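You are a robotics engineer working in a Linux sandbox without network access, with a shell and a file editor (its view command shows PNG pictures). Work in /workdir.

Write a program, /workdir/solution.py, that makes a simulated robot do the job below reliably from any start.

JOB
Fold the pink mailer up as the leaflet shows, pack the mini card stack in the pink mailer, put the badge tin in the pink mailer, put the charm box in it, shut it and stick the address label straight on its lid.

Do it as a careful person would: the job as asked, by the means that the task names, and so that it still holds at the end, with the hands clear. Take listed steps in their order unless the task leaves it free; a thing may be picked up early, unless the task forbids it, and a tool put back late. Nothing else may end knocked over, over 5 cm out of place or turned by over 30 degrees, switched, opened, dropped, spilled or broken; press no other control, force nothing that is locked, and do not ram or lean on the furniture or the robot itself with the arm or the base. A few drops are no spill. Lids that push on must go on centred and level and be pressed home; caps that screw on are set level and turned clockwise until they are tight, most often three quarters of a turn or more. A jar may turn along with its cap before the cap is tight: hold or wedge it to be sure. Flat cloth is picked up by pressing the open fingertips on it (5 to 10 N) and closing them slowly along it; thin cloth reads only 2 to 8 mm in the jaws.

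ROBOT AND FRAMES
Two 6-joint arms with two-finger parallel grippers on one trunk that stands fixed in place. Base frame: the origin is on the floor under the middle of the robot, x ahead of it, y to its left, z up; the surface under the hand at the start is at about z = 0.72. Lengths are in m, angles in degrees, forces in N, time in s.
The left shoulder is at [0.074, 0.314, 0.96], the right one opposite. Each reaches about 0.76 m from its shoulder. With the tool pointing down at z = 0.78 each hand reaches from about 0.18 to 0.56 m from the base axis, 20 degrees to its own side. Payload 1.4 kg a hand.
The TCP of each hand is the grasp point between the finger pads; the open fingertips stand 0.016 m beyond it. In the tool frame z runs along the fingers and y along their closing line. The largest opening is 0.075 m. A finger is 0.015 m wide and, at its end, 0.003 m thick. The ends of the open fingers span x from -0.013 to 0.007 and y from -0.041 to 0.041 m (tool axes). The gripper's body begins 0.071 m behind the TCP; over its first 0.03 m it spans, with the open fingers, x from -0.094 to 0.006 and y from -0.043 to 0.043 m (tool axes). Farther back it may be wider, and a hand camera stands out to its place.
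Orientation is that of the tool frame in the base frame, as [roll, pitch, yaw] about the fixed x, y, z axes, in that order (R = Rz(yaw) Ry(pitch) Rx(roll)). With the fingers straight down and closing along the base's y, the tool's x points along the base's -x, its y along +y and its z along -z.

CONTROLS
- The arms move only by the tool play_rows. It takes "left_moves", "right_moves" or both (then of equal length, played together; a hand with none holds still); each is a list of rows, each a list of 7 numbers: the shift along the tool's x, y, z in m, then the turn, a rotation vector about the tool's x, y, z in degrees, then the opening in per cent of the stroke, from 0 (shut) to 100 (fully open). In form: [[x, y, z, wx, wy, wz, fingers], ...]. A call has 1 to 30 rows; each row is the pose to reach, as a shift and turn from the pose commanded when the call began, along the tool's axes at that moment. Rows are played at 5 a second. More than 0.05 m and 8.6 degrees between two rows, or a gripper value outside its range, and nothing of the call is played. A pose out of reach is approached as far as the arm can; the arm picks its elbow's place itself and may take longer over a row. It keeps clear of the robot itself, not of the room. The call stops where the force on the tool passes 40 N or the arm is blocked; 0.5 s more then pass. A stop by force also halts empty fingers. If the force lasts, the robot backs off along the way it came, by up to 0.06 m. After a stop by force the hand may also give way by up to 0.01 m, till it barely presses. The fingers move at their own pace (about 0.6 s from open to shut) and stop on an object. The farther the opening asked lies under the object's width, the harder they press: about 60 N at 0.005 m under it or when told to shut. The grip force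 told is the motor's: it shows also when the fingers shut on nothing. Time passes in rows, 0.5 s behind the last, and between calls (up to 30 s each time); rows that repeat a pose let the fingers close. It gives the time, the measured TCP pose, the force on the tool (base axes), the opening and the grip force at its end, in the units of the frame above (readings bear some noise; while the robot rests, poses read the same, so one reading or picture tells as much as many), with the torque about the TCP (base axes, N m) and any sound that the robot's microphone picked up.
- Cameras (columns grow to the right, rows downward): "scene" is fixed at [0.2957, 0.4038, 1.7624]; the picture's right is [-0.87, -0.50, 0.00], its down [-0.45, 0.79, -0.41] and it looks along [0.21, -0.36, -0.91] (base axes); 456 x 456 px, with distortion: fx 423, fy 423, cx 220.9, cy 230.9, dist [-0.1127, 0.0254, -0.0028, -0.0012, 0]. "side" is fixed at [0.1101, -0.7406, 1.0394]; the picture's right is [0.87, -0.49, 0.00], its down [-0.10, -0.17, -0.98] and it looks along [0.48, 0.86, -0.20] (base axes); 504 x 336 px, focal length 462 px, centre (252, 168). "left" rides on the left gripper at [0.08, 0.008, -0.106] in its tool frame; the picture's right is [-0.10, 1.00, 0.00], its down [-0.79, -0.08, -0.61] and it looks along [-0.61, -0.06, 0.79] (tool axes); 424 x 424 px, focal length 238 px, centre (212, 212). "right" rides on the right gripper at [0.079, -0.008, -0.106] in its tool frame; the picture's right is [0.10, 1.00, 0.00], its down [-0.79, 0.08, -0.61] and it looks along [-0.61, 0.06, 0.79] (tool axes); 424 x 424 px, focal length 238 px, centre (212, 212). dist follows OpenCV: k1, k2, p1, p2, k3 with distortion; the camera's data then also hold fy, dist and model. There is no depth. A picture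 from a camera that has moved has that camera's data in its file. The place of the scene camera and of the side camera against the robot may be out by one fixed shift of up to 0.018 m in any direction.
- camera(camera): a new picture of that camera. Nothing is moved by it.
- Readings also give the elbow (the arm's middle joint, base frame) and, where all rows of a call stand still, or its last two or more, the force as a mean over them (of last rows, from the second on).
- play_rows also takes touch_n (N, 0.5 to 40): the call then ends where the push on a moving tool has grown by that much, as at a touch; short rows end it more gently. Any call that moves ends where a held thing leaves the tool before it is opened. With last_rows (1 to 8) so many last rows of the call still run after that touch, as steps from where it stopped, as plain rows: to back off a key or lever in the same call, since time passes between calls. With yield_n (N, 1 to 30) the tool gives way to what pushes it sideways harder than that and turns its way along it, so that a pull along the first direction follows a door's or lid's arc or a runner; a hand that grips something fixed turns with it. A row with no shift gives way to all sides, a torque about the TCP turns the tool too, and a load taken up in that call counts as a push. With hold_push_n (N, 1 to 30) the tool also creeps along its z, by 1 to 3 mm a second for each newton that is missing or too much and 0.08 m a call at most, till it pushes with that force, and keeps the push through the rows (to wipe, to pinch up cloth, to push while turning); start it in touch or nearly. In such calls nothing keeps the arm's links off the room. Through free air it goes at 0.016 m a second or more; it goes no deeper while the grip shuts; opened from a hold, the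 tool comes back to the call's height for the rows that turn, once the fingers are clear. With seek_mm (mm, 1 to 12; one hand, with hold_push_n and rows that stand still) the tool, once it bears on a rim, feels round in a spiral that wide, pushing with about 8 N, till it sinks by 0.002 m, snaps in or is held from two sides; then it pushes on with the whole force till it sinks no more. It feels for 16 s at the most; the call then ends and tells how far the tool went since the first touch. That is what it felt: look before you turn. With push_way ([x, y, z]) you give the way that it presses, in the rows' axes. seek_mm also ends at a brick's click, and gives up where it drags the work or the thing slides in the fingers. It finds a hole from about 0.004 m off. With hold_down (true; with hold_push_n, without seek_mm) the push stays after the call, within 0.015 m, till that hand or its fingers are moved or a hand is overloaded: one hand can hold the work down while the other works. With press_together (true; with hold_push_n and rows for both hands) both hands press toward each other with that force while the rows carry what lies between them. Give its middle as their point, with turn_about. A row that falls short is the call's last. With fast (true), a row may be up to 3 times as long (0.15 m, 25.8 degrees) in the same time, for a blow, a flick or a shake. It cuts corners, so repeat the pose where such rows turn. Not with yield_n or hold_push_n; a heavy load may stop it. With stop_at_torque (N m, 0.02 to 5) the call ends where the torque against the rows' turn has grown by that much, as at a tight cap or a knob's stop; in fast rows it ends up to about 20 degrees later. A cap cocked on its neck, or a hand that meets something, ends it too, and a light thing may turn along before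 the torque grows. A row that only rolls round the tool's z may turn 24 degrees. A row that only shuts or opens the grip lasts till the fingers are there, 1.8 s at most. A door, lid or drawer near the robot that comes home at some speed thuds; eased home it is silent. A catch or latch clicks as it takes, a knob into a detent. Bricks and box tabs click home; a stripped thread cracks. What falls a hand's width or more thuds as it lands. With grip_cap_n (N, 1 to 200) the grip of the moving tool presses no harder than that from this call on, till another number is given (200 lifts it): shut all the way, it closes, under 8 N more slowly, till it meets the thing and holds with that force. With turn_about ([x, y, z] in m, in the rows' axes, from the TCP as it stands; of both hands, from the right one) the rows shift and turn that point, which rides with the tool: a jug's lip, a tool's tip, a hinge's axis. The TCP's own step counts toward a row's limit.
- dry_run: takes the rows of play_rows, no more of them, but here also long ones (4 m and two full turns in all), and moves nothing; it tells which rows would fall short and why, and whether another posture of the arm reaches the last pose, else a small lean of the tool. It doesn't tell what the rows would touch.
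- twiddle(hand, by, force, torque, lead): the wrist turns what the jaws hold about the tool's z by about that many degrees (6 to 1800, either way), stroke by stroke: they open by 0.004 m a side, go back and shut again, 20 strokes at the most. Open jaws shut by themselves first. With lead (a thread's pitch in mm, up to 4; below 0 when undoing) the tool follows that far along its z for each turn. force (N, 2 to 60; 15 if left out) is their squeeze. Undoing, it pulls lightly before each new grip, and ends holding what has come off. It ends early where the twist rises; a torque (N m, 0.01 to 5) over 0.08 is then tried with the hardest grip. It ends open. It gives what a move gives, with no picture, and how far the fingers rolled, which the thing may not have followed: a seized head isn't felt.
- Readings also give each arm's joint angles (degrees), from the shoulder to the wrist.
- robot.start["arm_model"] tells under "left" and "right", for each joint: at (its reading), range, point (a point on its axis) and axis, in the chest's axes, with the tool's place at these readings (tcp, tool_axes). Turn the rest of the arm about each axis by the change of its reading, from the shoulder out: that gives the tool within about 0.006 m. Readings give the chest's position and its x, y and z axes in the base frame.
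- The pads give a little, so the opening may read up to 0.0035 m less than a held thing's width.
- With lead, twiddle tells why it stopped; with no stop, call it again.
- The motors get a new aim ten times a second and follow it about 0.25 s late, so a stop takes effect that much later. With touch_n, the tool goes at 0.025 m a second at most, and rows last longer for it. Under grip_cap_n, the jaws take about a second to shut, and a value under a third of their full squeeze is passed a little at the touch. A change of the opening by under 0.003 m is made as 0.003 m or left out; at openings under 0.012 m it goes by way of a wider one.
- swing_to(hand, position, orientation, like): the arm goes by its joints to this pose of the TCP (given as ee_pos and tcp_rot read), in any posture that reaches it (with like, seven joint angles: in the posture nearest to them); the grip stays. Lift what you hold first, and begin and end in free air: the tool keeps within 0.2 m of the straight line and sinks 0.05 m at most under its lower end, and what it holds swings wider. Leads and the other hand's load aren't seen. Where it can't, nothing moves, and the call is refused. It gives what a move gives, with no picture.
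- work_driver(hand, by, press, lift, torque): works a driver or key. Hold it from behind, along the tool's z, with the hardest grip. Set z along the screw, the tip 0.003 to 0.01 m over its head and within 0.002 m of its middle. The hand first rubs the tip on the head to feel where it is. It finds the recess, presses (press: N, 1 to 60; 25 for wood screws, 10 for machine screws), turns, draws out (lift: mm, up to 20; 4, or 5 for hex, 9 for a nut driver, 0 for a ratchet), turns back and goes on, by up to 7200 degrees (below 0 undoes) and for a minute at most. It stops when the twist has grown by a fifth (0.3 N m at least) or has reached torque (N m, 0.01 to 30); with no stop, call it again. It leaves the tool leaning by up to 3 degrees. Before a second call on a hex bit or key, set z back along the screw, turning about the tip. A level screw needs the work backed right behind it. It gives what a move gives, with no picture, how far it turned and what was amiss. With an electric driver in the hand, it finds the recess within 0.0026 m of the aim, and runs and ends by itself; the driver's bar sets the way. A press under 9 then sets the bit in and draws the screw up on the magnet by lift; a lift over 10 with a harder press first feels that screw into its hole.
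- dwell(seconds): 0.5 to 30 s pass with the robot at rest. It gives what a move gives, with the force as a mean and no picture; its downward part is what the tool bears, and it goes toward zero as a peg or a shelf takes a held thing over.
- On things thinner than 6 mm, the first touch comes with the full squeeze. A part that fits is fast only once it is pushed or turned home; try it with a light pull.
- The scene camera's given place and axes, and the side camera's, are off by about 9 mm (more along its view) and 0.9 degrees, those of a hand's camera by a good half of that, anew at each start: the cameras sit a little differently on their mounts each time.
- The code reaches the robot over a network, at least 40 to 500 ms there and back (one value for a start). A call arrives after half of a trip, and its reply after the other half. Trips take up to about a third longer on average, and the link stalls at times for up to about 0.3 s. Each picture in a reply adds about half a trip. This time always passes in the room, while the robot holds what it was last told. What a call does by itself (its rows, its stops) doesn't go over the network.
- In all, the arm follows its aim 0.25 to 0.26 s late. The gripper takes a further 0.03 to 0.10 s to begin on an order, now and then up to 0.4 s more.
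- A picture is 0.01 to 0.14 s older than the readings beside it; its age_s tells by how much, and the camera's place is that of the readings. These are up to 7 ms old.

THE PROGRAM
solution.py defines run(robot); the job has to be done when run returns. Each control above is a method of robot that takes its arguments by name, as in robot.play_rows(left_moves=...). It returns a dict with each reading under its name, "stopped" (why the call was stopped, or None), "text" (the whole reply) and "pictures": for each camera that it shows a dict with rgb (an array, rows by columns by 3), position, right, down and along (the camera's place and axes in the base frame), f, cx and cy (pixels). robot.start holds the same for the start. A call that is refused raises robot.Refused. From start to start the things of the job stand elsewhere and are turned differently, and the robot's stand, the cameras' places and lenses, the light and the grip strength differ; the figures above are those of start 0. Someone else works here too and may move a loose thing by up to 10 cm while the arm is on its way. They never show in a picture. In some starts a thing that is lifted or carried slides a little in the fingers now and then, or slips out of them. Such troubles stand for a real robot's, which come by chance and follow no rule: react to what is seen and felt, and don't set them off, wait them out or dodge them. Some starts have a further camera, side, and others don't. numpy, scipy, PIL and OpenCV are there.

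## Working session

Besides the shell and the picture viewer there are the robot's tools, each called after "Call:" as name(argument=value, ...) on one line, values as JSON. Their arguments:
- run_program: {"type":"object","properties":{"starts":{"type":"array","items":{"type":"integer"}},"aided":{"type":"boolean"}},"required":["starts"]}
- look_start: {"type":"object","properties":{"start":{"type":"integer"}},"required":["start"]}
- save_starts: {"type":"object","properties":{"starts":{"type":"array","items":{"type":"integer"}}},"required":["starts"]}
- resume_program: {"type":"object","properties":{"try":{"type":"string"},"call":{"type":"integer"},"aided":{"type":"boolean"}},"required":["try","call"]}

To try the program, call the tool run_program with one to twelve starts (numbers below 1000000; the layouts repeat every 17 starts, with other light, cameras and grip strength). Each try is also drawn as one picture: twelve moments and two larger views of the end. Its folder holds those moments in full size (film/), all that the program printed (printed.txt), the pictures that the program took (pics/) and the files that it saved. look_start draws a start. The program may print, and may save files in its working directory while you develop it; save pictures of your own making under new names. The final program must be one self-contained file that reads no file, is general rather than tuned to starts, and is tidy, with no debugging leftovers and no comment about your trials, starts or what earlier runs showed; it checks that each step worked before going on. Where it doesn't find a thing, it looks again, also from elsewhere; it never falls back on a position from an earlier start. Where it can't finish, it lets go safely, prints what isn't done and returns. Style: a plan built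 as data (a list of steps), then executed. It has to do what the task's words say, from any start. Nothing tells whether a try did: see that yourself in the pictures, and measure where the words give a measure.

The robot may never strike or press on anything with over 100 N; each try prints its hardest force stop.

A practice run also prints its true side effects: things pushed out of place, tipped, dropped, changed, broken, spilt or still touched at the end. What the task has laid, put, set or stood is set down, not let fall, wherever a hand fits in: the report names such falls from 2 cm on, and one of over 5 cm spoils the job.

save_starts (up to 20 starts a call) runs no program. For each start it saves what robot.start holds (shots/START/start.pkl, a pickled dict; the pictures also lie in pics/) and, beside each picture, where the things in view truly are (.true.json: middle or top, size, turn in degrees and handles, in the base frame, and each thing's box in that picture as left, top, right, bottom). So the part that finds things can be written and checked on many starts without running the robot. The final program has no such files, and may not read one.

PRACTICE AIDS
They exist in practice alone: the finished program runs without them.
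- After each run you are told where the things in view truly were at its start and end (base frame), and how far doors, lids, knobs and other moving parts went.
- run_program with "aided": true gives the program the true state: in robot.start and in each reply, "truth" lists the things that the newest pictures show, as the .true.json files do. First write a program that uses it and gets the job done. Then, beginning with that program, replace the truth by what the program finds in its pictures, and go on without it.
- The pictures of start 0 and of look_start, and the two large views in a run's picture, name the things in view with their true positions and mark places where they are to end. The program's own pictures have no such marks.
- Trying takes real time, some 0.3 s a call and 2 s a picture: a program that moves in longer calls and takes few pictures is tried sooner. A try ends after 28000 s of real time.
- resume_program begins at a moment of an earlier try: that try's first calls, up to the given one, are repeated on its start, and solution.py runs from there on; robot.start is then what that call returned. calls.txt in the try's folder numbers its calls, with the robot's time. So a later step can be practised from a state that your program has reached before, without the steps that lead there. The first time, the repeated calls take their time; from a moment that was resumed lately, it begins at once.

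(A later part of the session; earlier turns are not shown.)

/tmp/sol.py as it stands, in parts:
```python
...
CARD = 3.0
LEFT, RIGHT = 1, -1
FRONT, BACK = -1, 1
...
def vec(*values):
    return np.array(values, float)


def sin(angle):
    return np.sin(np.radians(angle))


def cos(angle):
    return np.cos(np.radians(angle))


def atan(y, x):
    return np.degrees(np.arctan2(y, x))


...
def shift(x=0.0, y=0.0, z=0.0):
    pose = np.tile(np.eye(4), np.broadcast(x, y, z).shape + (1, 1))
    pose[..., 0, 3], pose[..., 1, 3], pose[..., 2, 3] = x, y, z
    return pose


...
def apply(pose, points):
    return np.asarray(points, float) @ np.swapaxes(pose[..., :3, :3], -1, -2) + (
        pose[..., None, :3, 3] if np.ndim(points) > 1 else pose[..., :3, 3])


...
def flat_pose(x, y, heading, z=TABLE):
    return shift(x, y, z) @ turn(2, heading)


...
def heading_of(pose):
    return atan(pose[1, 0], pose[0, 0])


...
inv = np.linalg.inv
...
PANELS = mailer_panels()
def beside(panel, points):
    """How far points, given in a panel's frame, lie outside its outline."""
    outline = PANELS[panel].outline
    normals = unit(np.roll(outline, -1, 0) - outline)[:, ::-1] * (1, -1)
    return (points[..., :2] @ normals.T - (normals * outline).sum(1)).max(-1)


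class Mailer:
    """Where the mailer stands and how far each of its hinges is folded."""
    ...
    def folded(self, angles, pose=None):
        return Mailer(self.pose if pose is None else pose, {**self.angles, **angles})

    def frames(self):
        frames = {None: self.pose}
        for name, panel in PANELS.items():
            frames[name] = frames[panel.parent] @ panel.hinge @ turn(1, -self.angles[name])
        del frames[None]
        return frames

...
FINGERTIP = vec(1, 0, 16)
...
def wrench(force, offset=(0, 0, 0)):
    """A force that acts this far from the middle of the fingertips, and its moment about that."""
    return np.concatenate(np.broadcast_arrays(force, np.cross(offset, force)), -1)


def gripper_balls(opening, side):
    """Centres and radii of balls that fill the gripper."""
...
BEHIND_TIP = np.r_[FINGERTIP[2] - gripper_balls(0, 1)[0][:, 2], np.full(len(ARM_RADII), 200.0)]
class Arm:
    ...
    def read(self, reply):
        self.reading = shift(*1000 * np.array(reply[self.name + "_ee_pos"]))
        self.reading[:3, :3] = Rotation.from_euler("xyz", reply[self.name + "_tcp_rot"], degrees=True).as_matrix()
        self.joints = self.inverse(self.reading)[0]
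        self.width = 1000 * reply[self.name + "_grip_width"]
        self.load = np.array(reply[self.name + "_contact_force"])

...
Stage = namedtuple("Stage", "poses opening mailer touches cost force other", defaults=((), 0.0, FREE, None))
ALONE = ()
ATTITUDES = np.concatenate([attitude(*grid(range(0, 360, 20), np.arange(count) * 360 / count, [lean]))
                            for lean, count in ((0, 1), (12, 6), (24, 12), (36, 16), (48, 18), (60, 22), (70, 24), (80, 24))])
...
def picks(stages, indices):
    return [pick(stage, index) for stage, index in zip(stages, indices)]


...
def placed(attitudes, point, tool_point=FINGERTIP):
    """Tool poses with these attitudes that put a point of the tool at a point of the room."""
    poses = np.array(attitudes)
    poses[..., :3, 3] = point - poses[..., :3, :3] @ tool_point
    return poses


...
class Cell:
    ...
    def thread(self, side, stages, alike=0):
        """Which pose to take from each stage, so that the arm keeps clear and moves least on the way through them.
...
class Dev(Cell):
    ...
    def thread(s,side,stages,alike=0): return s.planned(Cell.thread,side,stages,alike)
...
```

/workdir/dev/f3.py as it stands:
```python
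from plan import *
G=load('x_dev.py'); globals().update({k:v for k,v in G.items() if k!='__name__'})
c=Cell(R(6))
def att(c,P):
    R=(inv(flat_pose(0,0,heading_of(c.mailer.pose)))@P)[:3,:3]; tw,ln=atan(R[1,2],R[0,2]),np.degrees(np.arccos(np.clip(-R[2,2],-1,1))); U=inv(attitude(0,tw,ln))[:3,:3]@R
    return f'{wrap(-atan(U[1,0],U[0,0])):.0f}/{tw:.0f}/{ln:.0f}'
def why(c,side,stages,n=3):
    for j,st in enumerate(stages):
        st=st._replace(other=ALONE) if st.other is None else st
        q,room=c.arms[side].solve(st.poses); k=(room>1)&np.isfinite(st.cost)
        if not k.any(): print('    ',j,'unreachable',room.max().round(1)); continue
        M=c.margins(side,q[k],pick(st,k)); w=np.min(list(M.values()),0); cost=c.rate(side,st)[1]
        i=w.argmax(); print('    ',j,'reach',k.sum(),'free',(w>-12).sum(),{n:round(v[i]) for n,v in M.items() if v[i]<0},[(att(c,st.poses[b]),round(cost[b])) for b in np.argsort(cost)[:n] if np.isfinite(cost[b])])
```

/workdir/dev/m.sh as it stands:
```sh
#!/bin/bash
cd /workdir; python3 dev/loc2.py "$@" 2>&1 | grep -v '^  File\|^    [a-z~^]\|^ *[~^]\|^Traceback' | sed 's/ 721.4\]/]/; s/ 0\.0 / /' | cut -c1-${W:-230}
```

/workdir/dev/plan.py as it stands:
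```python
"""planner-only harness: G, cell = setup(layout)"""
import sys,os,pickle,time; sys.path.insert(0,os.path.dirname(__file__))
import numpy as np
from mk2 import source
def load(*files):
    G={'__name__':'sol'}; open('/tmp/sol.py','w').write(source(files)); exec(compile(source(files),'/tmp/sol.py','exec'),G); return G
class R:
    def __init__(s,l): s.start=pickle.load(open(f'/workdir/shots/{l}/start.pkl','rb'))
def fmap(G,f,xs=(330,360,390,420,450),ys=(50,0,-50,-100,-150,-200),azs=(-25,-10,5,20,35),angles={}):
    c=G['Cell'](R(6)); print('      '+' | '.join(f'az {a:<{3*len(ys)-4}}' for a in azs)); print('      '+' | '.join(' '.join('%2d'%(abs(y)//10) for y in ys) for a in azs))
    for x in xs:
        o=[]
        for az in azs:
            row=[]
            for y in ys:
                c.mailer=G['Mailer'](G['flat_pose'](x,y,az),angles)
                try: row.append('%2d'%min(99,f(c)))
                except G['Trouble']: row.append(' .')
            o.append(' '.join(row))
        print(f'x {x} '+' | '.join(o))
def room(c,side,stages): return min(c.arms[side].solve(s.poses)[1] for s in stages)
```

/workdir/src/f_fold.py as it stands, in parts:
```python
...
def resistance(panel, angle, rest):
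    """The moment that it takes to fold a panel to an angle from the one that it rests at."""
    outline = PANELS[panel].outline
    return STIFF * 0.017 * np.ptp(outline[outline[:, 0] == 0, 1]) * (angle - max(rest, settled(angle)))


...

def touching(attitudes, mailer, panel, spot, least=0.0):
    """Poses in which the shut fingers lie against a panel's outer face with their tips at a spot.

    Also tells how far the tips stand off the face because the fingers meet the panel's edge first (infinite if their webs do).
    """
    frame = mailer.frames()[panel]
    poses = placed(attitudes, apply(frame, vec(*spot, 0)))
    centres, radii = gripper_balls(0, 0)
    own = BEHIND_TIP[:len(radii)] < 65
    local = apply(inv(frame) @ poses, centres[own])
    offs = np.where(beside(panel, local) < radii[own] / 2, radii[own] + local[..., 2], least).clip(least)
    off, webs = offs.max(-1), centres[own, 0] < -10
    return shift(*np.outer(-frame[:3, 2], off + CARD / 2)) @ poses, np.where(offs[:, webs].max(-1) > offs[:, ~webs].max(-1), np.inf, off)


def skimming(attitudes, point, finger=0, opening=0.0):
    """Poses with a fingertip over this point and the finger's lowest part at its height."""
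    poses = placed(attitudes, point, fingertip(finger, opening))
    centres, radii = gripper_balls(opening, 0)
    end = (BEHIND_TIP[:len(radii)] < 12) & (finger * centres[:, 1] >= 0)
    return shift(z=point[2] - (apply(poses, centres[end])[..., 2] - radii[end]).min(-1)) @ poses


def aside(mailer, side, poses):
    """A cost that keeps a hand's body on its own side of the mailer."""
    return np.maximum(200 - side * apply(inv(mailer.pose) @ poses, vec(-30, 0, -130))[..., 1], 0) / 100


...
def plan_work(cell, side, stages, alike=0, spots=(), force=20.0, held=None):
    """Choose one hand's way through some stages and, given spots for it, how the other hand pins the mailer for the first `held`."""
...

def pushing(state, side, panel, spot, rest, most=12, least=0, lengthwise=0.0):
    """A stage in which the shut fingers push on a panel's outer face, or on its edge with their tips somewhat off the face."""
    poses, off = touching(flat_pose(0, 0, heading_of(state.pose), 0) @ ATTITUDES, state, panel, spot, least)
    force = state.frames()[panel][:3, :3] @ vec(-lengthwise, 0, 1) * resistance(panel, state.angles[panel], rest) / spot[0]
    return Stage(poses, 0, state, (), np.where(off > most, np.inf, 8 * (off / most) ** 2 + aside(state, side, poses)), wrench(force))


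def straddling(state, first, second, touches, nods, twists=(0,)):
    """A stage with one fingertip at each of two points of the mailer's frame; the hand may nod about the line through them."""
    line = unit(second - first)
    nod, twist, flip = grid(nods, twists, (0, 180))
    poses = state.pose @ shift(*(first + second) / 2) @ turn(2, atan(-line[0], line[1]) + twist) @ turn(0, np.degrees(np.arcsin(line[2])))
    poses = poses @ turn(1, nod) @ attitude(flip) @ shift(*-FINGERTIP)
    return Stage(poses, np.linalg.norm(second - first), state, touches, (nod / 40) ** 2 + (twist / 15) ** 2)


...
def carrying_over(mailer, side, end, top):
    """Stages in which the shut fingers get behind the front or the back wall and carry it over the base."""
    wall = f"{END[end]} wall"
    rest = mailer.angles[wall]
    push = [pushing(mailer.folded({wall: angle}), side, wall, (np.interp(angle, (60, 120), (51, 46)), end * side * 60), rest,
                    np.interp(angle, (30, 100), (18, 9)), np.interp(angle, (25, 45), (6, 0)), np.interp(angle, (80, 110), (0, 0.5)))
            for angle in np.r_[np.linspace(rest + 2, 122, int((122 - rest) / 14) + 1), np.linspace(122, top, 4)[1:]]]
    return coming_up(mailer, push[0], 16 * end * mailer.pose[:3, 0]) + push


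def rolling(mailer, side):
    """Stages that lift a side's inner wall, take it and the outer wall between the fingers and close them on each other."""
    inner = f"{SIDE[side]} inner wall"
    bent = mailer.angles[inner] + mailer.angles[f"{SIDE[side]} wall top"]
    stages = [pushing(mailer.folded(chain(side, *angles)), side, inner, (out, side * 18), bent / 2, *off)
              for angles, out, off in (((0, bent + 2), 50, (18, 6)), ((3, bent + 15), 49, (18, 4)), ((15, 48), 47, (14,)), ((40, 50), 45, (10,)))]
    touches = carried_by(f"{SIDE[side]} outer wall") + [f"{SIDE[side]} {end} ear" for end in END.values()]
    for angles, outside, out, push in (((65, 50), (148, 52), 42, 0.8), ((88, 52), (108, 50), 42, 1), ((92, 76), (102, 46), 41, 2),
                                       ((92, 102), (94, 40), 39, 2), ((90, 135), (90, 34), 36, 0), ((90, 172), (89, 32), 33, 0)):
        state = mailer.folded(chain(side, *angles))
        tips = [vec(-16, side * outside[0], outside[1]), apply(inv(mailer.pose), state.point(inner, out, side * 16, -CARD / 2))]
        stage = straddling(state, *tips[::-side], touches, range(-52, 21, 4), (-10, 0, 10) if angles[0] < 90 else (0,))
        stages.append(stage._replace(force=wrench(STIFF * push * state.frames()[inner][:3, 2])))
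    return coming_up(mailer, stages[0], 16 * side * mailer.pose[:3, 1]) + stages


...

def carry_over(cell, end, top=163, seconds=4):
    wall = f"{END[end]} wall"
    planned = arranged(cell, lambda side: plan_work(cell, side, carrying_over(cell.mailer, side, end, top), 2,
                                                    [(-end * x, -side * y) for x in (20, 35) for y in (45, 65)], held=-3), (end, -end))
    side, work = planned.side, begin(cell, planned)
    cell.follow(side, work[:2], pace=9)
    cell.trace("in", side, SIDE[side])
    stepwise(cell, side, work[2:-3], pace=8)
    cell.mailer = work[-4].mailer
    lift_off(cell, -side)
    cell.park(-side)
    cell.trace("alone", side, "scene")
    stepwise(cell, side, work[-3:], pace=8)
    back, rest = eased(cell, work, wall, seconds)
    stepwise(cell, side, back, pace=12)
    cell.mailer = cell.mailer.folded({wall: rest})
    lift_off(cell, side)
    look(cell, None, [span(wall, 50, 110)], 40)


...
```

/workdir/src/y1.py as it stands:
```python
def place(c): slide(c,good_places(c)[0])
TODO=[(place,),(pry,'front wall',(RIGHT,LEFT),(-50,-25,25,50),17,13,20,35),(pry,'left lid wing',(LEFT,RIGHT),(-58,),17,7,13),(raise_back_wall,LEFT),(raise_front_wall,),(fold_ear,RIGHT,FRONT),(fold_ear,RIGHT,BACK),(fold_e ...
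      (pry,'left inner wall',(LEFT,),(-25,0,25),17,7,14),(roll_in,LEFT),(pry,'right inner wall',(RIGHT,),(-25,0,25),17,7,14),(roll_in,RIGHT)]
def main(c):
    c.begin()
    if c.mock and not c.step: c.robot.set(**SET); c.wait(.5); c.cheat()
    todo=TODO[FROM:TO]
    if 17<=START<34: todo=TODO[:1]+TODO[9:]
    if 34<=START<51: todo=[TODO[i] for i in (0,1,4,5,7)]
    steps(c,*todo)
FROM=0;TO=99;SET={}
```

```bash
cd /workdir && python3 - <<'E'
s=open('src/f_fold.py').read()
def rep(a,b,new):
    global s
    i=s.index(a); j=s.index(b,i+1) if b else len(s); s=s[:i]+new+s[j:]
rep('def touching(','def skimming(','''def touching(attitudes, frame, panel, out, along, edge):
    """Poses in which the shut fingers lie against a panel's outer face with their tips at a spot, and how far off the face these are.

    Fingers that meet the panel's free edge first do so as far from their tips as the spot lies from that edge.
    """
    if edge:
        axis = attitudes[:, :3, 2] @ frame[:3, :3]
        slant = np.clip(atan(-axis[:, 2], -axis[:, 0]), 0, 90) * (axis[:, 2] < 0)
        out = out + (PANELS[panel].outline[:, 0].max() - out) * (1 - cos(slant)) + 4 * sin(slant)
    poses = placed(attitudes, (frame @ shift(out, along))[..., :3, 3])
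    centres, radii = gripper_balls(0, 0)
    own = BEHIND_TIP[:len(radii)] < 65
    local = apply(inv(frame) @ poses, centres[own])
    offs = np.where(beside(panel, local) < radii[own], radii[own] + local[..., 2], 0).clip(0)
    off, webs = offs.max(-1), centres[own, 0] < -10
    return shift(*np.outer(-frame[:3, 2], off + CARD / 2)) @ poses, np.where(offs[:, webs].max(-1) > offs[:, ~webs].max(-1), np.inf, off)


''')
rep('def pushing(','def straddling(','''def pushing(state, side, panel, spot, rest, lengthwise=0.0, edge=False):
    """A stage in which the shut fingers push a panel round from its outer face, and with a force toward its hinge."""
    frame = state.frames()[panel]
    poses, off = touching(flat_pose(0, 0, heading_of(state.pose), 0) @ ATTITUDES, frame, panel, *spot, edge)
    force = frame[:3, :3] @ vec(-lengthwise, 0, resistance(panel, state.angles[panel], rest) / spot[0])
    return Stage(poses, 0, state, (), np.where(off > 17, np.inf, (off / 7) ** 2 + aside(state, side, poses)), wrench(force))


''')
rep('    push = [pushing(mailer.folded({wall: angle})','            for angle in np.r_','''    push = [pushing(mailer.folded({wall: angle}), side, wall, (np.interp(angle, (60, 120), (50, 46)), end * side * (62 + 6 * end)), rest,
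                    np.interp(angle, (45, 70, 90, 120), (2, 0.5, 0.5, 2)), end == FRONT)
''')
s=s.replace('''(out, side * 18), bent / 2, *off)
              for angles, out, off in (((0, bent + 2), 50, (18, 6)), ((3, bent + 15), 49, (18, 4)), ((15, 48), 47, (14,)), ((40, 50), 45, (10,)))]''','''(out, side * 18), bent / 2, lengthwise, True)
              for angles, out, lengthwise in (((0, bent + 2), 49, 1.5), ((3, bent + 15), 49, 1.5), ((15, 48), 47, 1), ((40, 50), 45, 0.5))]''')
open('src/f_fold.py','w').write(s)
E
cat > dev/t1.py <<'E'
from f3 import *
c.mailer=Mailer(flat_pose(385,-60,10),{'front wall':23,'left lid wing':15,'back wall':85}); st=carrying_over(c.mailer,RIGHT,FRONT,163); why(c,RIGHT,st[:5])
for s in picks(st,c.thread(RIGHT,[s._replace(other=ALONE) for s in st],2)): print(att(c,s.poses),apply(inv(c.mailer.pose)@s.poses,FINGERTIP),s.mailer.angles['front wall'],s.force[:3])
for end,A,side in ((BACK,{'front wall':23,'left lid wing':15,'back wall':62},LEFT),(FRONT,{'front wall':21,'left lid wing':15,'back wall':85},RIGHT),(FRONT,{'front wall':21,'left lid wing':15,'back wall':85},LEFT)):
    print(end,side)
    def f(c): return plan_work(c,side,carrying_over(c.mailer,side,end,163),2,[(-end * x, -side * y) for x in (20, 35) for y in (45, 65)], held=-3).effort
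    fmap(G,f,xs=(345,385,425),ys=(-10,-60,-110),azs=(-10,10,25),angles=A)
E
cd dev && time timeout 550 python3 t1.py
```

```text
     0 reach 908 free 243 {} [('40/120/12', 0), ('40/180/12', 0), ('40/-120/12', 0)]
     1 reach 1002 free 76 {} [('80/0/12', 0), ('80/60/12', 0), ('80/-60/12', 0)]
     2 reach 159 free 15 {'mailer': -1} [('-80/45/36', 7), ('-80/-0/24', 7), ('80/23/36', 7)]
     3 reach 229 free 65 {} [('60/40/48', 4), ('80/23/36', 4), ('-80/-22/36', 4)]
     4 reach 315 free 133 {} [('-80/40/48', 1), ('60/40/48', 2), ('40/40/48', 2)]
80/30/24 [-147.2  -68.2   63.8] 23 [0. 0. 0.]
80/30/24 [-126.1  -56.     9. ] 23 [0. 0. 0.]
80/30/24 [-110.1  -56.     9. ] 25.0 [ 1.8  0.3 -0.7]
80/23/36 [-99.7 -56.   24.2] 38.85714285714286 [ 2.1  0.4 -0.5]
80/23/36 [-89.3 -56.   35.9] 52.714285714285715 [ 2.3  0.4 -0.2]
80/23/36 [-76.3 -56.   44.8] 66.57142857142857 [2.2 0.4 0.2]
80/23/36 [-64.  -56.   48.7] 80.42857142857143 [ 2.6  0.5 -0.1]
80/23/36 [-51.4 -56.   49.3] 94.28571428571429 [ 3.   0.5 -0.9]
80/23/36 [-39.8 -56.   46.9] 108.14285714285714 [ 2.9  0.5 -2.4]
80/23/36 [-29.4 -56.   42. ] 122.0 [ 2.3  0.4 -3.8]
80/23/36 [-20.3 -56.   35.4] 135.66666666666666 [ 1.7  0.3 -4.6]
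80/23/36 [-13.1 -56.   26.9] 149.33333333333334 [ 0.8  0.1 -5.2]
80/23/36 [ -8.4 -56.   17.8] 163.0 [-0.3 -0.1 -5.7]
1 1
      az -10   | az 10    | az 25   
       1  6 11 |  1  6 11 |  1  6 11
x 345 52 53 53 | 11 11 11 | 11 10 10
x 385  .  .  . | 13 12 12 | 11 10 10
x 425  .  .  . | 43 14 12 | 11 11 10
-1 -1
      az -10   | az 10    | az 25   
       1  6 11 |  1  6 11 |  1  6 11
x 345  .  .  . |  .  .  . | 58 58 58
x 385  .  .  . | 66 67 67 | 51 50 49
x 425  . 66 66 | 57 57 50 | 49 49 47
-1 1
      az -10   | az 10    | az 25   
       1  6 11 |  1  6 11 |  1  6 11
x 345  .  .  . |  .  .  . |  .  .  .
x 385 64 64 66 |  .  .  . |  .  .  .
x 425 38 47 61 | 61 60 60 | 60 99  .
real	1m31.476s
user	1m49.704s
sys	0m3.150s
```

```bash
cd /workdir && sed -i 's/(raise_front_wall,)/(carry_over,BACK),(carry_over,FRONT)/' src/y1.py && sed -i '/if 17<=START/d; /if 34<=START/d' src/y1.py && dev/m.sh 6 x_dev.py y1.py film=3 "G={'FROM':4,'TO':8,'SET':dict(fw=22,bw=67,llw=10),'VERBOSE':1}" "pose=(.393,-.044,15)" mu_table=.9 | sed -E 's/ [a-z]+~?=-?(0\.[0-9]|1\.[0-9])\b//g; s/ +/ /g' | head -70
```

```text
>> carry_over 1
 thread left 0.5s room 16 effort 8 {} 0/-115/60 -20/-115/60
 thread right 0.8s room 31 effort 3 {} -80/45/36
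#7 t18 in tip[93. 68. 45.] err[-0.1 0. 0.5] F[3. 1. 1.4] w0.0 lag [8. 1.] | [393. -44. ] 15.0 fw=22 bw=65 llw=10
#8 t19 F0.7 tip[76.2 68. 43.7] err[-1. -0. -0.8] F[ 8.5 0.3 -3. ] w0.0 lag [3. 0.] | [393. -44. ] 15.0 fw=22 bw=69 llw=10
#9 t20 F1.1 tip[64.8 68. 47.1] err[-0.9 0. -1.4] F[10.2 0.1 -3.1] w0.0 lag [5. 0.] | [393. -44. ] 15.0 fw=22 bw=83 llw=10
#10 t22 F1.9 tip[53.9 68. 47.5] err[-0.2 -0. -2.1] F[10.4 0.1 -2.7] w-0.0 lag [7. 1.] | [393. -44. ] 15.0 fw=22 bw=96 llw=10
#11 t23 F3.0 tip[43.1 68. 45.4] err[ 0.4 -0. -2.5] F[10.3 -0.8 -2.6] w-0.0 lag [12. 2.] | [393. -44. ] 15.0 fw=22 bw=110 llw=10
#12 t24 F4.1 tip[33.2 68.1 40.7] err[ 1.3 0.1 -2.8] F[10.2 -0.8 -1.1] w-0.1 lag [15. 3.] | [393. -44. ] 15.0 fw=22 bw=124 llw=10
#14 t30 alone tip[32.6 68.1 40.4] err[ 0.7 0.1 -3.1] F[ 8.5 -1.2 0.1] w-0.1 lag [15. 3.] | [392.8 -44. ] 15.0 fw=22 bw=124 llw=10
#15 t31 F4.8 tip[26.5 68.3 36. ] err[ 4.5 0.3 -1.2] F[10.7 -0.4 0.9] w-0.1 lag [21. 3.] | [392.6 -44. ] 15.1 fw=22 bw=134 l=2.7 llw=10
#16 t33 F5.3 tip[24.6 67.5 36.6] err[10.1 -0.5 7.3] F[ 9.2 -0.1 5.6] w-0.2 lag [30. 4.] | [391.8 -44.5] 15.3 fw=22 bw=134 lbe=-2.5 llw=10 rbe=-2.5
#17 t34 F5.7 tip[24.2 67.5 36.2] err[15.4 -0.5 17.1] F[ 4.3 5.8 15. ] w-0.2 lag [48. 6.] | [391.8 -44.5] 15.3 fw=22 bw=135 lbe=-3.5 llw=10 rbe=-3.5
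#19 t39 F4.3 tip[25.3 67.1 36.9] err[10.8 -0.9 7.6] F[-0.5 -0.1 4.5] w-0.1 lag [21. 3.] | [391.8 -44.5] 15.3 fw=22 bw=134 lbe=-3.1 llw=10 rbe=-3.1
#20 t40 F3.4 tip[24.6 68.3 35.9] err[ 2.6 0.3 -1.3] F[-4.1 0.4 5.6] w-0.1 lag [16. 3.] | [389. -45.5] 16.1 fw=22 bw=131 l=2.3 llw=10
#21 t41 F2.3 tip[33.2 68.6 42.3] err[ 1.3 0.6 -1.2] F[-5.7 0.5 4. ] w-0.0 lag [12. 2.] | [387. -46.2] 16.4 fw=22 bw=113 llw=10
#22 t42 F1.2 tip[38.9 69.4 44. ] err[-3.7 1.4 -3.8] F[-7.6 -0.1 2. ] w-0.0 lag [2. 0.] | [373.7 -54.7] 21.3 fw=21 bw=78 l=-2.4 llw=10
#23 t43 F0.3 tip[52.5 68. 48.9] err[-1.6 0. -0.7] F[-8.4 0.5 2. ] w-0.0 lag [3. 1.] | [373.7 -54.7] 21.3 fw=21 bw=80 llw=10
#24 t44 F0.0 tip[65.4 67.9 48.8] err[-0.4 -0.1 0.3] F[-7.9 0.3 2.9] w-0.0 lag [3. 1.] | [373.7 -54.7] 21.3 fw=21 bw=80 llw=10
#25 t46 done | [373.7 -54.7] 21.3 fw=21 bw=80 llw=10
>> carry_over -1
 thread right 0.8s room 15 effort 21 {'beam': (-3, 1), 'mailer': (-2, 2)} -80/45/36 -60/40/48
 thread left 0.4s room 55 effort 9 {'mailer': (-4, 3)} -100/-60/12
#29 t60 in tip[-125.9 -56.1 7. ] err[-0.4 -0.1 0.2] F[-3.1 -2.9 6.9] w-0.0 lag [4. 0.] | [373.7 -54.7] 21.3 fw=21 bw=80 llw=10
#30 t62 F2.0 tip[-111.7 -58.2 5.2] err[-2.1 -2.2 -1.6] F[-6.6 -2.5 6. ] w-0.1 lag [10. 1.] | [373.7 -54.7] 21.3 fw=19 bw=80 llw=10
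#31 t63 F2.2 tip[-100.3 -55.8 22.8] err[-0.7 0.2 0.1] F[ 0.6 -2.3 7.1] w-0.0 lag [5. 1.] | [373.7 -54.7] 21.3 fw=36 bw=80 llw=10
#32 t64 F2.3 tip[-88.4 -55.8 35.6] err[1. 0.2 0.4] F[-4.8 1.9 -7.3] w-0.0 lag [14. 2.] | [373.7 -54.7] 21.3 fw=52 bw=80 llw=10
#33 t65 F2.2 tip[-76.2 -55.9 43.4] err[ 0.2 0.1 -1.2] F[-3.8 0.8 -8.2] w-0.1 lag [15. 2.] | [373.7 -54.7] 21.3 fw=65 bw=80 llw=10
#34 t66 F2.6 tip[-66.7 -56. 46.9] err[-1.7 0. -1.6] F[-5.4 -0.4 -5.9] w-0.1 lag [18. 3.] | [373.7 -54.7] 21.3 fw=78 bw=80 llw=10
#35 t68 F3.1 tip[-54.6 -56. 48.3] err[-1.4 0. -1.2] F[-7.5 -1. 5.7] w-0.1 lag [12. 2.] | [373.8 -54.7] 21.4 fw=93 bw=80 llw=10
#36 t69 F3.8 tip[-42.9 -55.9 46.5] err[-1.3 0.1 -1. ] F[-7.2 -0.6 7.2] w-0.0 lag [10. 2.] | [373.8 -54.7] 21.4 fw=108 bw=80 llw=10
#37 t70 F4.5 tip[-32.1 -55.9 41.9] err[-1.3 0.1 -0.9] F[-7.1 -0. 8.6] w0.0 lag [9. 2.] | [373.8 -54.7] 21.4 fw=122 bw=80 llw=10
#39 t77 alone tip[-31.6 -55.9 41.5] err[-0.7 0.1 -1.3] F[-6.6 -0.4 8.4] w0.0 lag [9. 2.] | [373.8 -54.7] 21.4 fw=123 bw=80 llw=10
#40 t78 F4.9 tip[-24.1 -56. 35.9] err[-2.7 0. -0.7] F[-7.8 -1.5 12.6] w0.1 lag [12. 2.] | [373.8 -54.7] 21.4 fw=134 bw=80 llw=10
#41 t80 F5.3 tip[-24.6 -55.9 33.3] err[-10.6 0.1 4.9] F[-14.3 -6. 16.5] w-0.1 lag [21. 5.] | [373.9 -54.6] 21.4 fw=136 bw=80 lfe=-5.1 llw=10 rfe=-5.1
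#42 t81 F5.7 tip[-24.4 -55.8 33.1] err[-15.7 0.2 14.4] F[-22.8 -11.5 34. ] w-0.2 lag [33. 6.] | [374. -54.5] 21.4 fw=137 bw=80 lfe=-7.4 llw=10 rfe=-7.4
#44 t86 F4.3 tip[-23.7 -55. 32.1] err[-9.7 1. 3.7] F[-4.7 -5.1 6.9] w-0.1 lag [12. 4.] | [374.1 -54.4] 21.4 fw=138 bw=80 lfe=-31 llw=10 rfe=-31
#45 t87 F3.4 tip[-24.6 -54.2 36.9] err[-3.2 1.8 0.3] F[ 1.6 -1.3 0.6] w0.0 lag [5. 2.] | [375.4 -53.5] 21.6 fw=131 bw=81 lfe=-12 llw=10 rfe=-11
#46 t88 F2.5 tip[-32.8 -54.2 42.2] err[-1.9 1.8 -0.7] F[ 2.4 2.2 -3. ] w0.0 lag [4. 1.] | [375.4 -53.5] 21.6 fw=119 bw=81 lfe=-12 llw=10 rfe=-10
#47 t89 F1.5 tip[-40.9 -56.2 47.5] err[ 0.7 -0.2 -0. ] F[ 4.1 0.6 -4.7] w-0.0 lag [3. 1.] | [389.8 -46.1 721.6] 25.8 0.2 fw=81 bw=79 lfe=-12 llw=10 rfe=-10
#48 t90 F0.5 tip[-51.5 -56.8 49.9] err[ 1.7 -0.8 0.4] F[ 4.6 0.7 -5.2] w-0.0 lag [4. 1.] | [389.8 -46.1] 25.8 fw=81 bw=80 lfe=-12 llw=10 rfe=-10
#49 t91 F0.0 tip[-64.9 -56. 48.5] err[ 0.2 -0. 0. ] F[ 4.4 1.3 -5.7] w-0.0 lag [4. 1.] | [389.8 -46.1] 25.8 fw=81 bw=80 lfe=-11 llw=10 rfe=-10
#50 t92 done | [389.8 -46.1] 25.8 fw=80 bw=80 lfe=-11 llw=10 rfe=-10
>> fold_ear -1 -1
 thread right 0.6s room 9 effort 16 {'address label': (-1, 0), 'mailer': (-2, 2)} -140/68/36 -120/112/36
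 thread left 0.9s room 21 effort 1 {} 40/-90/24
#55 t110 in tip[ -82.5 -114.9 17.8] err[-0.2 -0.1 0.2] F[-0. -2.5 3.1] w-0.0 lag [6. 1.] | [389.8 -46.1] 25.8 fw=80 bw=80 lfe=-11 llw=10 rfe=-10
#56 t111 F0.2 tip[ -70.2 -116.7 15.5] err[-1.4 0.6 -0.4] F[-5.4 1.2 2.7] w-0.0 lag [3. 1.] | [389.8 -46.1] 25.8 fw=80 bw=80 lfe=-11 llw=10 rfe=-7.1
#57 t112 F0.3 tip[ -56. -118.8 17.9] err[-1. 0.9 -0.3] F[-6.2 2.6 3. ] w-0.0 lag [3. 1.] | [389.8 -46.1] 25.8 fw=82 bw=80 lfe=-11 llw=10 rfe=10
#58 t113 F0.5 tip[ -43.8 -117.3 19.9] err[-0.6 0.4 -0.2] F[-5.6 1.9 3. ] w-0.0 lag [3. 1.] | [389.8 -46.1 722. ] 25.8 0.3 fw=82 bw=80 lfe=-11 llw=10 rfe=30
#59 t114 F0.8 tip[ -34.7 -110.7 21.1] err[-1.7 1.2 -0.7] F[-6.3 2.3 3.7] w-0.0 lag [4. 1.] | [389.9 -46.1 722.2] 25.8 0.5 fw=83 bw=80 lfe=-11 llw=10 rfe=49
#60 t115 F1.1 tip[ -28.3 -102.1 21.7] err[-2.9 1. -1.4] F[-5.5 -0.9 1.1] w0.0 lag [7. 1.] | [389.9 -46.1 722.4] 25.8 0.6 fw=84 bw=80 lfe=-11 llw=10 rfe=68
#61 t116 F1.3 tip[-25. -91.9 22.2] err[-3.9 0.7 -1.6] F[ 3.2 -6.1 -2.1] w0.0 lag [9. 1.] | [389.9 -46.1 722.9] 25.8 1.0 fw=86 bw=80 lfe=-11 llw=10 rfe=89
#62 t118 F1.6 tip[-25.2 -81.2 22.1] err[-4.7 -0.2 -1.8] F[ 2.8 -7.3 -1.6] w-0.0 lag [9. 1.] | [389.9 -46.1 723.4] 25.8 1.3 fw=87 bw=80 lfe=-11 llw=10 rfe=111
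#63 t119 F1.9 tip[-27.1 -70.8 21.5] err[-2.9 -1.7 -1.8] F[-5.9 -0.4 2.9] w-0.0 lag [10. 2.] | [389.9 -46.1 722.9] 25.8 1.0 fw=83 bw=80 lfe=-11 llw=10 rfe=128
#64 t120 F2.1 tip[-33. -63.4 20.3] err[-1. -4. -1.7] F[-5.8 -1.5 2.1] w-0.1 lag [13. 3.] | [389.9 -46.1 721.7] 25.8 0.1 fw=77 bw=80 lfe=-11 llw=10 rfe=141
#65 t121 F2.4 tip[-39. -60.1 19.7] err[ 0.5 -6.2 -1.1] F[ 7.5 -6.6 -2. ] w-0.1 lag [14. 2.] | [389.9 -46.1] 25.8 fw=72 bw=80 lfe=-11 llw=10 rfe=154
#69 t130 done | [389.8 -46.1] 25.8 fw=79 bw=80 lfe=-11 llw=10 rfe=82
>> fold_ear -1 1
 thread right 0.5s room 12 effort 46 {'mailer': (-8, 2)} -40/67/36 -100/-30/24
 thread left 0.7s room 21 effort 1 {} 40/-90/24
#74 t146 in tip[ 83.3 -119. 17.5] err[-0.4 0.4 0.2] F[ 1.4 -1.7 2. ] w-0.0 lag [8. 1.] | [389.8 -46.2] 25.8 fw=80 bw=80 lfe=-11 llw=10 rfe=82
#75 t147 F0.1 tip[ 70. -119.5 15.7] err[ 0.1 -0. 0.1] F[ 9.9 -3.6 -2.3] w-0.0 lag [5. 1.] | [389.9 -46.2] 25.8 fw=80 bw=80 lfe=-11 llw=10 rfe=82
#76 t148 F0.4 tip[ 54.8 -121.5 17.7] err[-0.5 -0.1 -0.4] F[ 8.1 -4.9 -1.9] w0.0 lag [5. 1.] | [389.9 -46.2 721.9] 25.8 0.3 fw=80 bw=81 lfe=-11 llw=10 rfe=82 rbe=20
#77 t149 F0.6 tip[ 39.9 -116. 20.4] err[-0.1 0.6 -0.3] F[ 8.4 -3.1 -1.4] w-0.0 lag [4. 1.] | [389.8 -46.2 722.6] 25.8 0.7 fw=80 bw=84 lfe=-11 llw=10 rfe=82 rbe=37
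#78 t150 F0.9 tip[ 31. -109.9 22.6] err[0.3 0.1 0.3] F[ 6.9 -3.4 -2.8] w-0.0 lag [4. 1.] | [389.8 -46.2 723.6] 25.8 1.4 fw=80 bw=83 lfe=-11 llw=10 rfe=82 rbe=55
#79 t152 F1.1 tip[ 25.8 -100.8 24.4] err[ 1.8 -0.1 0.9] F[ 6.6 -5.9 -2.9] w-0.0 lag [8. 1.] | [389.8 -46.1 724.4] 25.8 1.9 fw=80 bw=84 lfe=-11 llw=10 rfe=82 rbe=72
#80 t153 F1.4 tip[ 23.6 -91.2 25.7] err[ 2.9 -1.3 1.7] F[ 7.1 -5.3 -1.9] w0.0 lag [9. 1.] | [389.8 -46.1 725.2] 25.8 2.4 fw=80 bw=84 lfe=-11 low=2.4 llw=10 rfe=82 rbe=89
#81 t154 F1.6 tip[ 23.9 -80.6 26. ] err[ 2.9 -1.8 2. ] F[ 5. -7.2 -2.5] w0.0 lag [9. 1.] | [389.8 -46.1 724.4] 25.8 1.9 fw=80 bw=79 lfe=-11 llw=10 rfe=82 rbe=108
#82 t155 F1.9 tip[ 27.1 -72.5 24.7] err[ 3.2 -3.2 1.2] F[ 5.1 -5.5 -2.5] w-0.0 lag [9. 1.] | [389.8 -46.1 723.9] 25.8 1.6 fw=80 bw=81 lfe=-11 llw=10 rfe=82 rbe=128
```

```bash
cd /workdir && sed -i 's/def carry_over(cell, end, top=163, seconds=4)/def carry_over(cell, end, top=146, seconds=10)/' src/f_fold.py && dev/m.sh 6 x_dev.py y1.py film=3 "G={'FROM':6,'TO':19,'SET':dict(fw=74,bw=76,llw=10),'VERBOSE':1,'STEP':0}" "pose=(.393,-.044,15)" mu_table=.9 mu_finger=.6 | sed -E 's/ [a-z]+~?=-?(0\.[0-9]|1\.[0-9])\b//g; s/ +/ /g; s/ lag \[[^]]*\]//' | grep -v " in tip\| up tip\|level" | head -70
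```

```text
>> fold_ear -1 -1
 thread right 0.6s room 22 effort 16 {} -60/40/48 -60/90/36
 thread left 1.4s room 17 effort 1 {} 60/-90/24
#12 t33 done | [393. -44. ] 15.0 fw=73 bw=75 llw=10 rfe=82
>> fold_ear -1 1
 thread right 0.6s room 11 effort 39 {'address label': (-7, 0), 'mailer': (-2, 2)} 0/80/48 -80/-0/24
 thread left 1.0s room 17 effort 1 {} 60/-90/24
#22 t64 done | [393.1 -44.1] 15.0 fw=74 bw=74 llw=10 rfe=81 rbe=86
>> fold_ear 1 -1
 thread left 0.7s room 8 effort 13 {} -100/-80/48 -120/-100/48
 thread right 1.2s room 10 effort 1 {} -120/90/24
#32 t95 done | [393.1 -44. ] 15.0 fw=73 bw=75 lfe=86 llw=10 rfe=81 rbe=85
>> fold_ear 1 1
 thread left 0.6s room 23 effort 33 {'mailer': (-2, 10)} 0/-82/60 -40/-40/48
 thread right 1.1s room 10 effort 1 {} -120/90/24
#42 t125 done | [393.1 -44. ] 15.0 fw=74 bw=74 lfe=85 lbe=84 llw=10 rfe=81 rbe=85
>> pry left inner wall
 thread left 0.1s room 2 effort 13 {'beam': (-3, 4), 'mailer': (-7, 6)} -180/-5/20 177/39/26
 thread left 0.1s room 2 effort 13 {'beam': (-3, 4), 'mailer': (-7, 6)} -180/-5/20 177/39/26
#50 t140 in 53 tip[-25.5 184.6 3.5] err[-0.5 -0.6 0. ] F[-0.4 -0.4 17.7] w68.1 | [393.1 -44. 721.5] 15.0 fw=74 bw=75 lfe=85 lbe=84 llw=11 rfe=81 rbe=85
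#59 t152 in 51 tip[-26.4 183.8 3.6] err[-1.4 -1.4 0.1] F[-0.9 2.1 18.8] w64.5 | [394.6 -46.8 721.5] 15.7 fw=74 bw=75 lfe=85 lbe=84 liw=16 llw=11 rfe=81 rbe=85
#64 t159 done | [395.8 -48.2] 16.3 fw=74 bw=75 lfe=85 lbe=84 liw=24 llw=11 rfe=81 rbe=85
>> roll_in 1
 thread left 0.4s room 16 effort 14 {'table': (-2, 1)} 0/-98/60 0/-6/20
 thread right 0.8s room 49 effort 5 {'mailer': (-1, 13)} 80/60/24
#70 t176 roll tip[-18.2 205.1 17.5] err[-0.2 -0.8 -0.1] F[3.3 3.9 3.9] w-0.0 | [395.8 -48.2] 16.3 fw=74 bw=75 lfe=85 lbe=84 liw=26 llw=11 rfe=81 rbe=85
#71 t177 roll tip[-17.9 196.7 35.8] err[ 0.1 -0.6 -0.9] F[ 4. 1.5 -4.5] w-0.0 | [395.8 -48.2] 16.3 fw=74 bw=75 lfe=85 lbe=84 low=7.1 lwt=4.5 liw=29 llw=11 rfe=81 rbe=85
#72 t179 roll tip[-18.5 179.2 61.2] err[-0.5 0. -1.3] F[ 5.5 2.8 -3.4] w-0.0 | [395.8 -48.2] 16.3 fw=74 bw=75 lfe=85 lbe=84 low=19 lwt=9 liw=32 llw=11 rfe=81 rbe=85
#73 t181 roll tip[-18.7 142.7 91.9] err[-0.7 0.6 -1.5] F[ 1. 2.5 -3.7] w-0.0 | [395.8 -48.2] 16.3 fw=74 bw=75 lfe=85 lbe=84 low=40 lwt=16 liw=35 llw=11 rfe=81 rbe=85
#74 t182 roll tip[-17.2 124.1 77.7] err[-1.2 0.8 -0.5] F[-0. 3.1 -3.7] w72.0 | [395.8 -48.2] 16.3 fw=74 bw=75 lfe=85 lbe=84 low=33 lwt=18 liw=31 llw=11 rfe=81 rbe=85
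#75 t184 roll tip[-12.9 74.6 90.1] err[ 3.1 -7.6 15.6] F[-2.9 6.9 9.1] w71.0 | [395.8 -48.2] 16.3 fw=74 bw=75 lfe=86 lbe=86 low=81 lwt=32 liw=25 llw=11 rfe=81 rbe=85
#76 t186 roll tip[-18.8 79.5 55.4] err[-2.8 7.6 -7.6] F[-2. 6. 0.9] w69.1 | [395.8 -48.2] 16.3 fw=74 bw=75 lfe=86 lbe=85 low=62 lwt=31 liw=25 llw=11 rfe=81 rbe=85
#77 t187 roll tip[-19.4 78.9 44.6] err[-3.4 10.7 -5.7] F[-1.4 6.7 4.2] w56.0 | [395.8 -48.2] 16.3 fw=74 bw=75 lfe=86 lbe=85 low=67 lwt=30 liw=29 llw=11 rfe=81 rbe=85
#78 t188 roll tip[-19.2 78.2 42.4] err[-3.2 5.6 4. ] F[-4. 8.9 7. ] w52.8 | [395.8 -48.2] 16.3 fw=74 bw=75 lfe=86 lbe=85 low=71 lwt=5.0 liw=57 llw=11 rfe=81 rbe=85
#79 t189 roll tip[-18.2 92.8 34.3] err[-2.2 10.7 2. ] F[0.2 9.1 6. ] w52.1 | [395.8 -48.2 722.4] 16.3 1.1 fw=74 bw=75 lfe=86 lbe=84 low=62 lwt=27 liw=56 llw=11 rfe=81 rbe=85
#80 t191 pinch tip[-16.2 102.8 35.3] err[-0.2 20.7 3. ] F[1.2 5.4 8.3] w47.6 | [395.8 -48.2] 16.3 fw=74 bw=75 lfe=86 lbe=84 low=54 lwt=37 liw=49 llw=11 rfe=81 rbe=85
#81 t192 open tip[-16. 116.9 36.6] err[-0. 34.8 4.4] F[ 1.9 6.3 12.3] w37.0 | [395.8 -48.2] 16.3 fw=72 bw=75 lfe=68 lbe=84 low=44 lwt=51 liw=35 llw=11 rfe=81 rbe=85
#83 t196 done | [398.8 -53.9] 17.9 fw=74 bw=75 lfe=86 lbe=85 low=57 lwt=32 liw=34 llw=11 rfe=81 rbe=85
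>> pry right inner wall
 thread right 0.1s room 42 effort 19 {'mailer': (-8, 6)} -1/3/30 5/-27/34
 thread right 0.1s room 42 effort 19 {'mailer': (-8, 6)} -1/3/30 5/-27/34
#91 t210 in 53 tip[ -25.4 -185.6 4.4] err[-0.4 -0.3 0. ] F[-3.3 1.3 18.1] w65.2 | [399.3 -55.6 721.5] 18.5 fw=74 bw=75 lfe=85 lbe=84 low=41 lwt=24 liw=27 llw=11 rfe=81 rbe=85
#100 t222 in 51 tip[ -25. -184.5 4.4] err[-0. 0.8 0. ] F[ 0.3 -0.9 17.3] w69.0 | [399.6 -52.7 721.5] 17.7 fw=74 bw=75 lfe=85 lbe=84 low=41 lwt=24 liw=27 llw=11 rfe=81 rbe=85 riw=15
#105 t229 done | [399.6 -49.7] 17.0 fw=74 bw=75 lfe=85 lbe=84 low=41 lwt=24 liw=27 llw=11 rfe=81 rbe=85 riw=24
>> roll_in -1
 NO WAY right [400. -50. 17.]
 NO WAY right [400. -50. 15.]
 thread right 0.4s room 14 effort 42 {'address label': (-8, 2), 'mailer': (-2, 2)} -80/20/48 -1/4/28
 thread left 0.7s room 66 effort 10 {'mailer': (-4, 13)} -40/-60/24
 NO WAY right [370. -30. 15.]
 NO WAY right [370. -70. 15.]
 NO WAY right [415. -30. 5.]
 NO WAY right [385. -50. 25.]
 thread right 0.3s room 29 effort 34 {'address label': (-10, 1), 'mailer': (-5, 2)} 20/45/36 -0/10/12
 thread left 0.7s room 62 effort 6 {'mailer': (-2, 13), 'other arm': (-1, 2)} -40/-30/24
 thread right 0.4s room 29 effort 13 {'address label': (-3, 1)} 20/60/48 -0/7/16
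 thread left 0.7s room 59 effort 10 {'mailer': (-4, 13)} -40/-60/24
 slide 56 [ 11.1 -40.8 12. ]
 thread left 0.1s room 32 effort 0 {} -90/-0/16 -102/-12/16
 thread right 0.1s room 49 effort 0 {} 90/-0/16 78/-12/16
 slide 3 [ 0.9 -2.6 0.5]
 thread right 0.4s room 31 effort 18 {'address label': (-5, 1), 'mailer': (-2, 2)} 0/45/36 -0/7/16
 thread left 0.7s room 59 effort 8 {'mailer': (-3, 13)} -40/-60/24
#113 t255 roll tip[ -19.7 -213. 9.8] err[-1.7 1. -0.6] F[ 4.5 -4.2 -3.9] w-0.0 | [386.1 -12.5] 5.5 fw=74 bw=75 lfe=85 lbe=84 low=41 lwt=24 liw=27 llw=11 rfe=81 rbe=85 riw=26
#114 t256 roll tip[ -20.7 -199.5 30.5] err[-2.7 2.2 -1.4] F[-4.3 5. 2.2] w-0.0 | [386.1 -12.5] 5.5 fw=74 bw=75 lfe=85 lbe=84 low=41 lwt=24 liw=27 llw=11 rfe=81 rbe=85 row=6.1 rwt=5.1 riw=29
#115 t258 roll tip[ -20.4 -178.6 60.4] err[-2.4 1.3 -1.7] F[ 4.6 -3.5 -4.1] w-0.0 | [386.1 -12.5] 5.5 fw=74 bw=75 lfe=85 lbe=84 low=41 lwt=24 liw=27 llw=11 rfe=81 rbe=85 row=19 rwt=10 riw=32
#116 t260 roll tip[ -19.9 -143.7 91.4] err[-1.9 -0.3 -2. ] F[ 4.8 -3.4 -3.8] w-0.0 | [386.1 -12.5] 5.5 fw=74 bw=75 lfe=85 lbe=84 low=41 lwt=24 liw=27 llw=11 rfe=81 rbe=85 row=41 rwt=16 riw=34
#117 t261 roll tip[ -16.3 -123.8 77.8] err[-0.3 -0.6 -0.3] F[-6. -0.7 3.1] w72.0 | [386.1 -12.5] 5.5 fw=74 bw=75 lfe=85 lbe=84 low=41 lwt=24 liw=27 llw=11 rfe=81 rbe=85 row=33 rwt=20 riw=30
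#118 t263 roll tip[-11.9 -96.1 82.9] err[ 4.1 -14. 8.4] F[ -4.5 -13.3 13.5] w71.1 | [386.1 -12.4] 5.5 fw=74 bw=75 lfe=85 lbe=84 low=41 lwt=24 liw=27 llw=11 rfe=83 rbe=85 row=54 rwt=89 riw=21
#119 t264 roll tip[-13.1 -68.2 86.4] err[ 2.9 3.6 23.5] F[-4.5 -5.3 14.5] w68.9 | [386.1 -12.4] 5.5 fw=73 bw=75 lfe=85 lbe=84 low=41 lwt=24 liw=27 llw=11 rfe=84 rbe=88 row=77 rwt=80 riw=20
```

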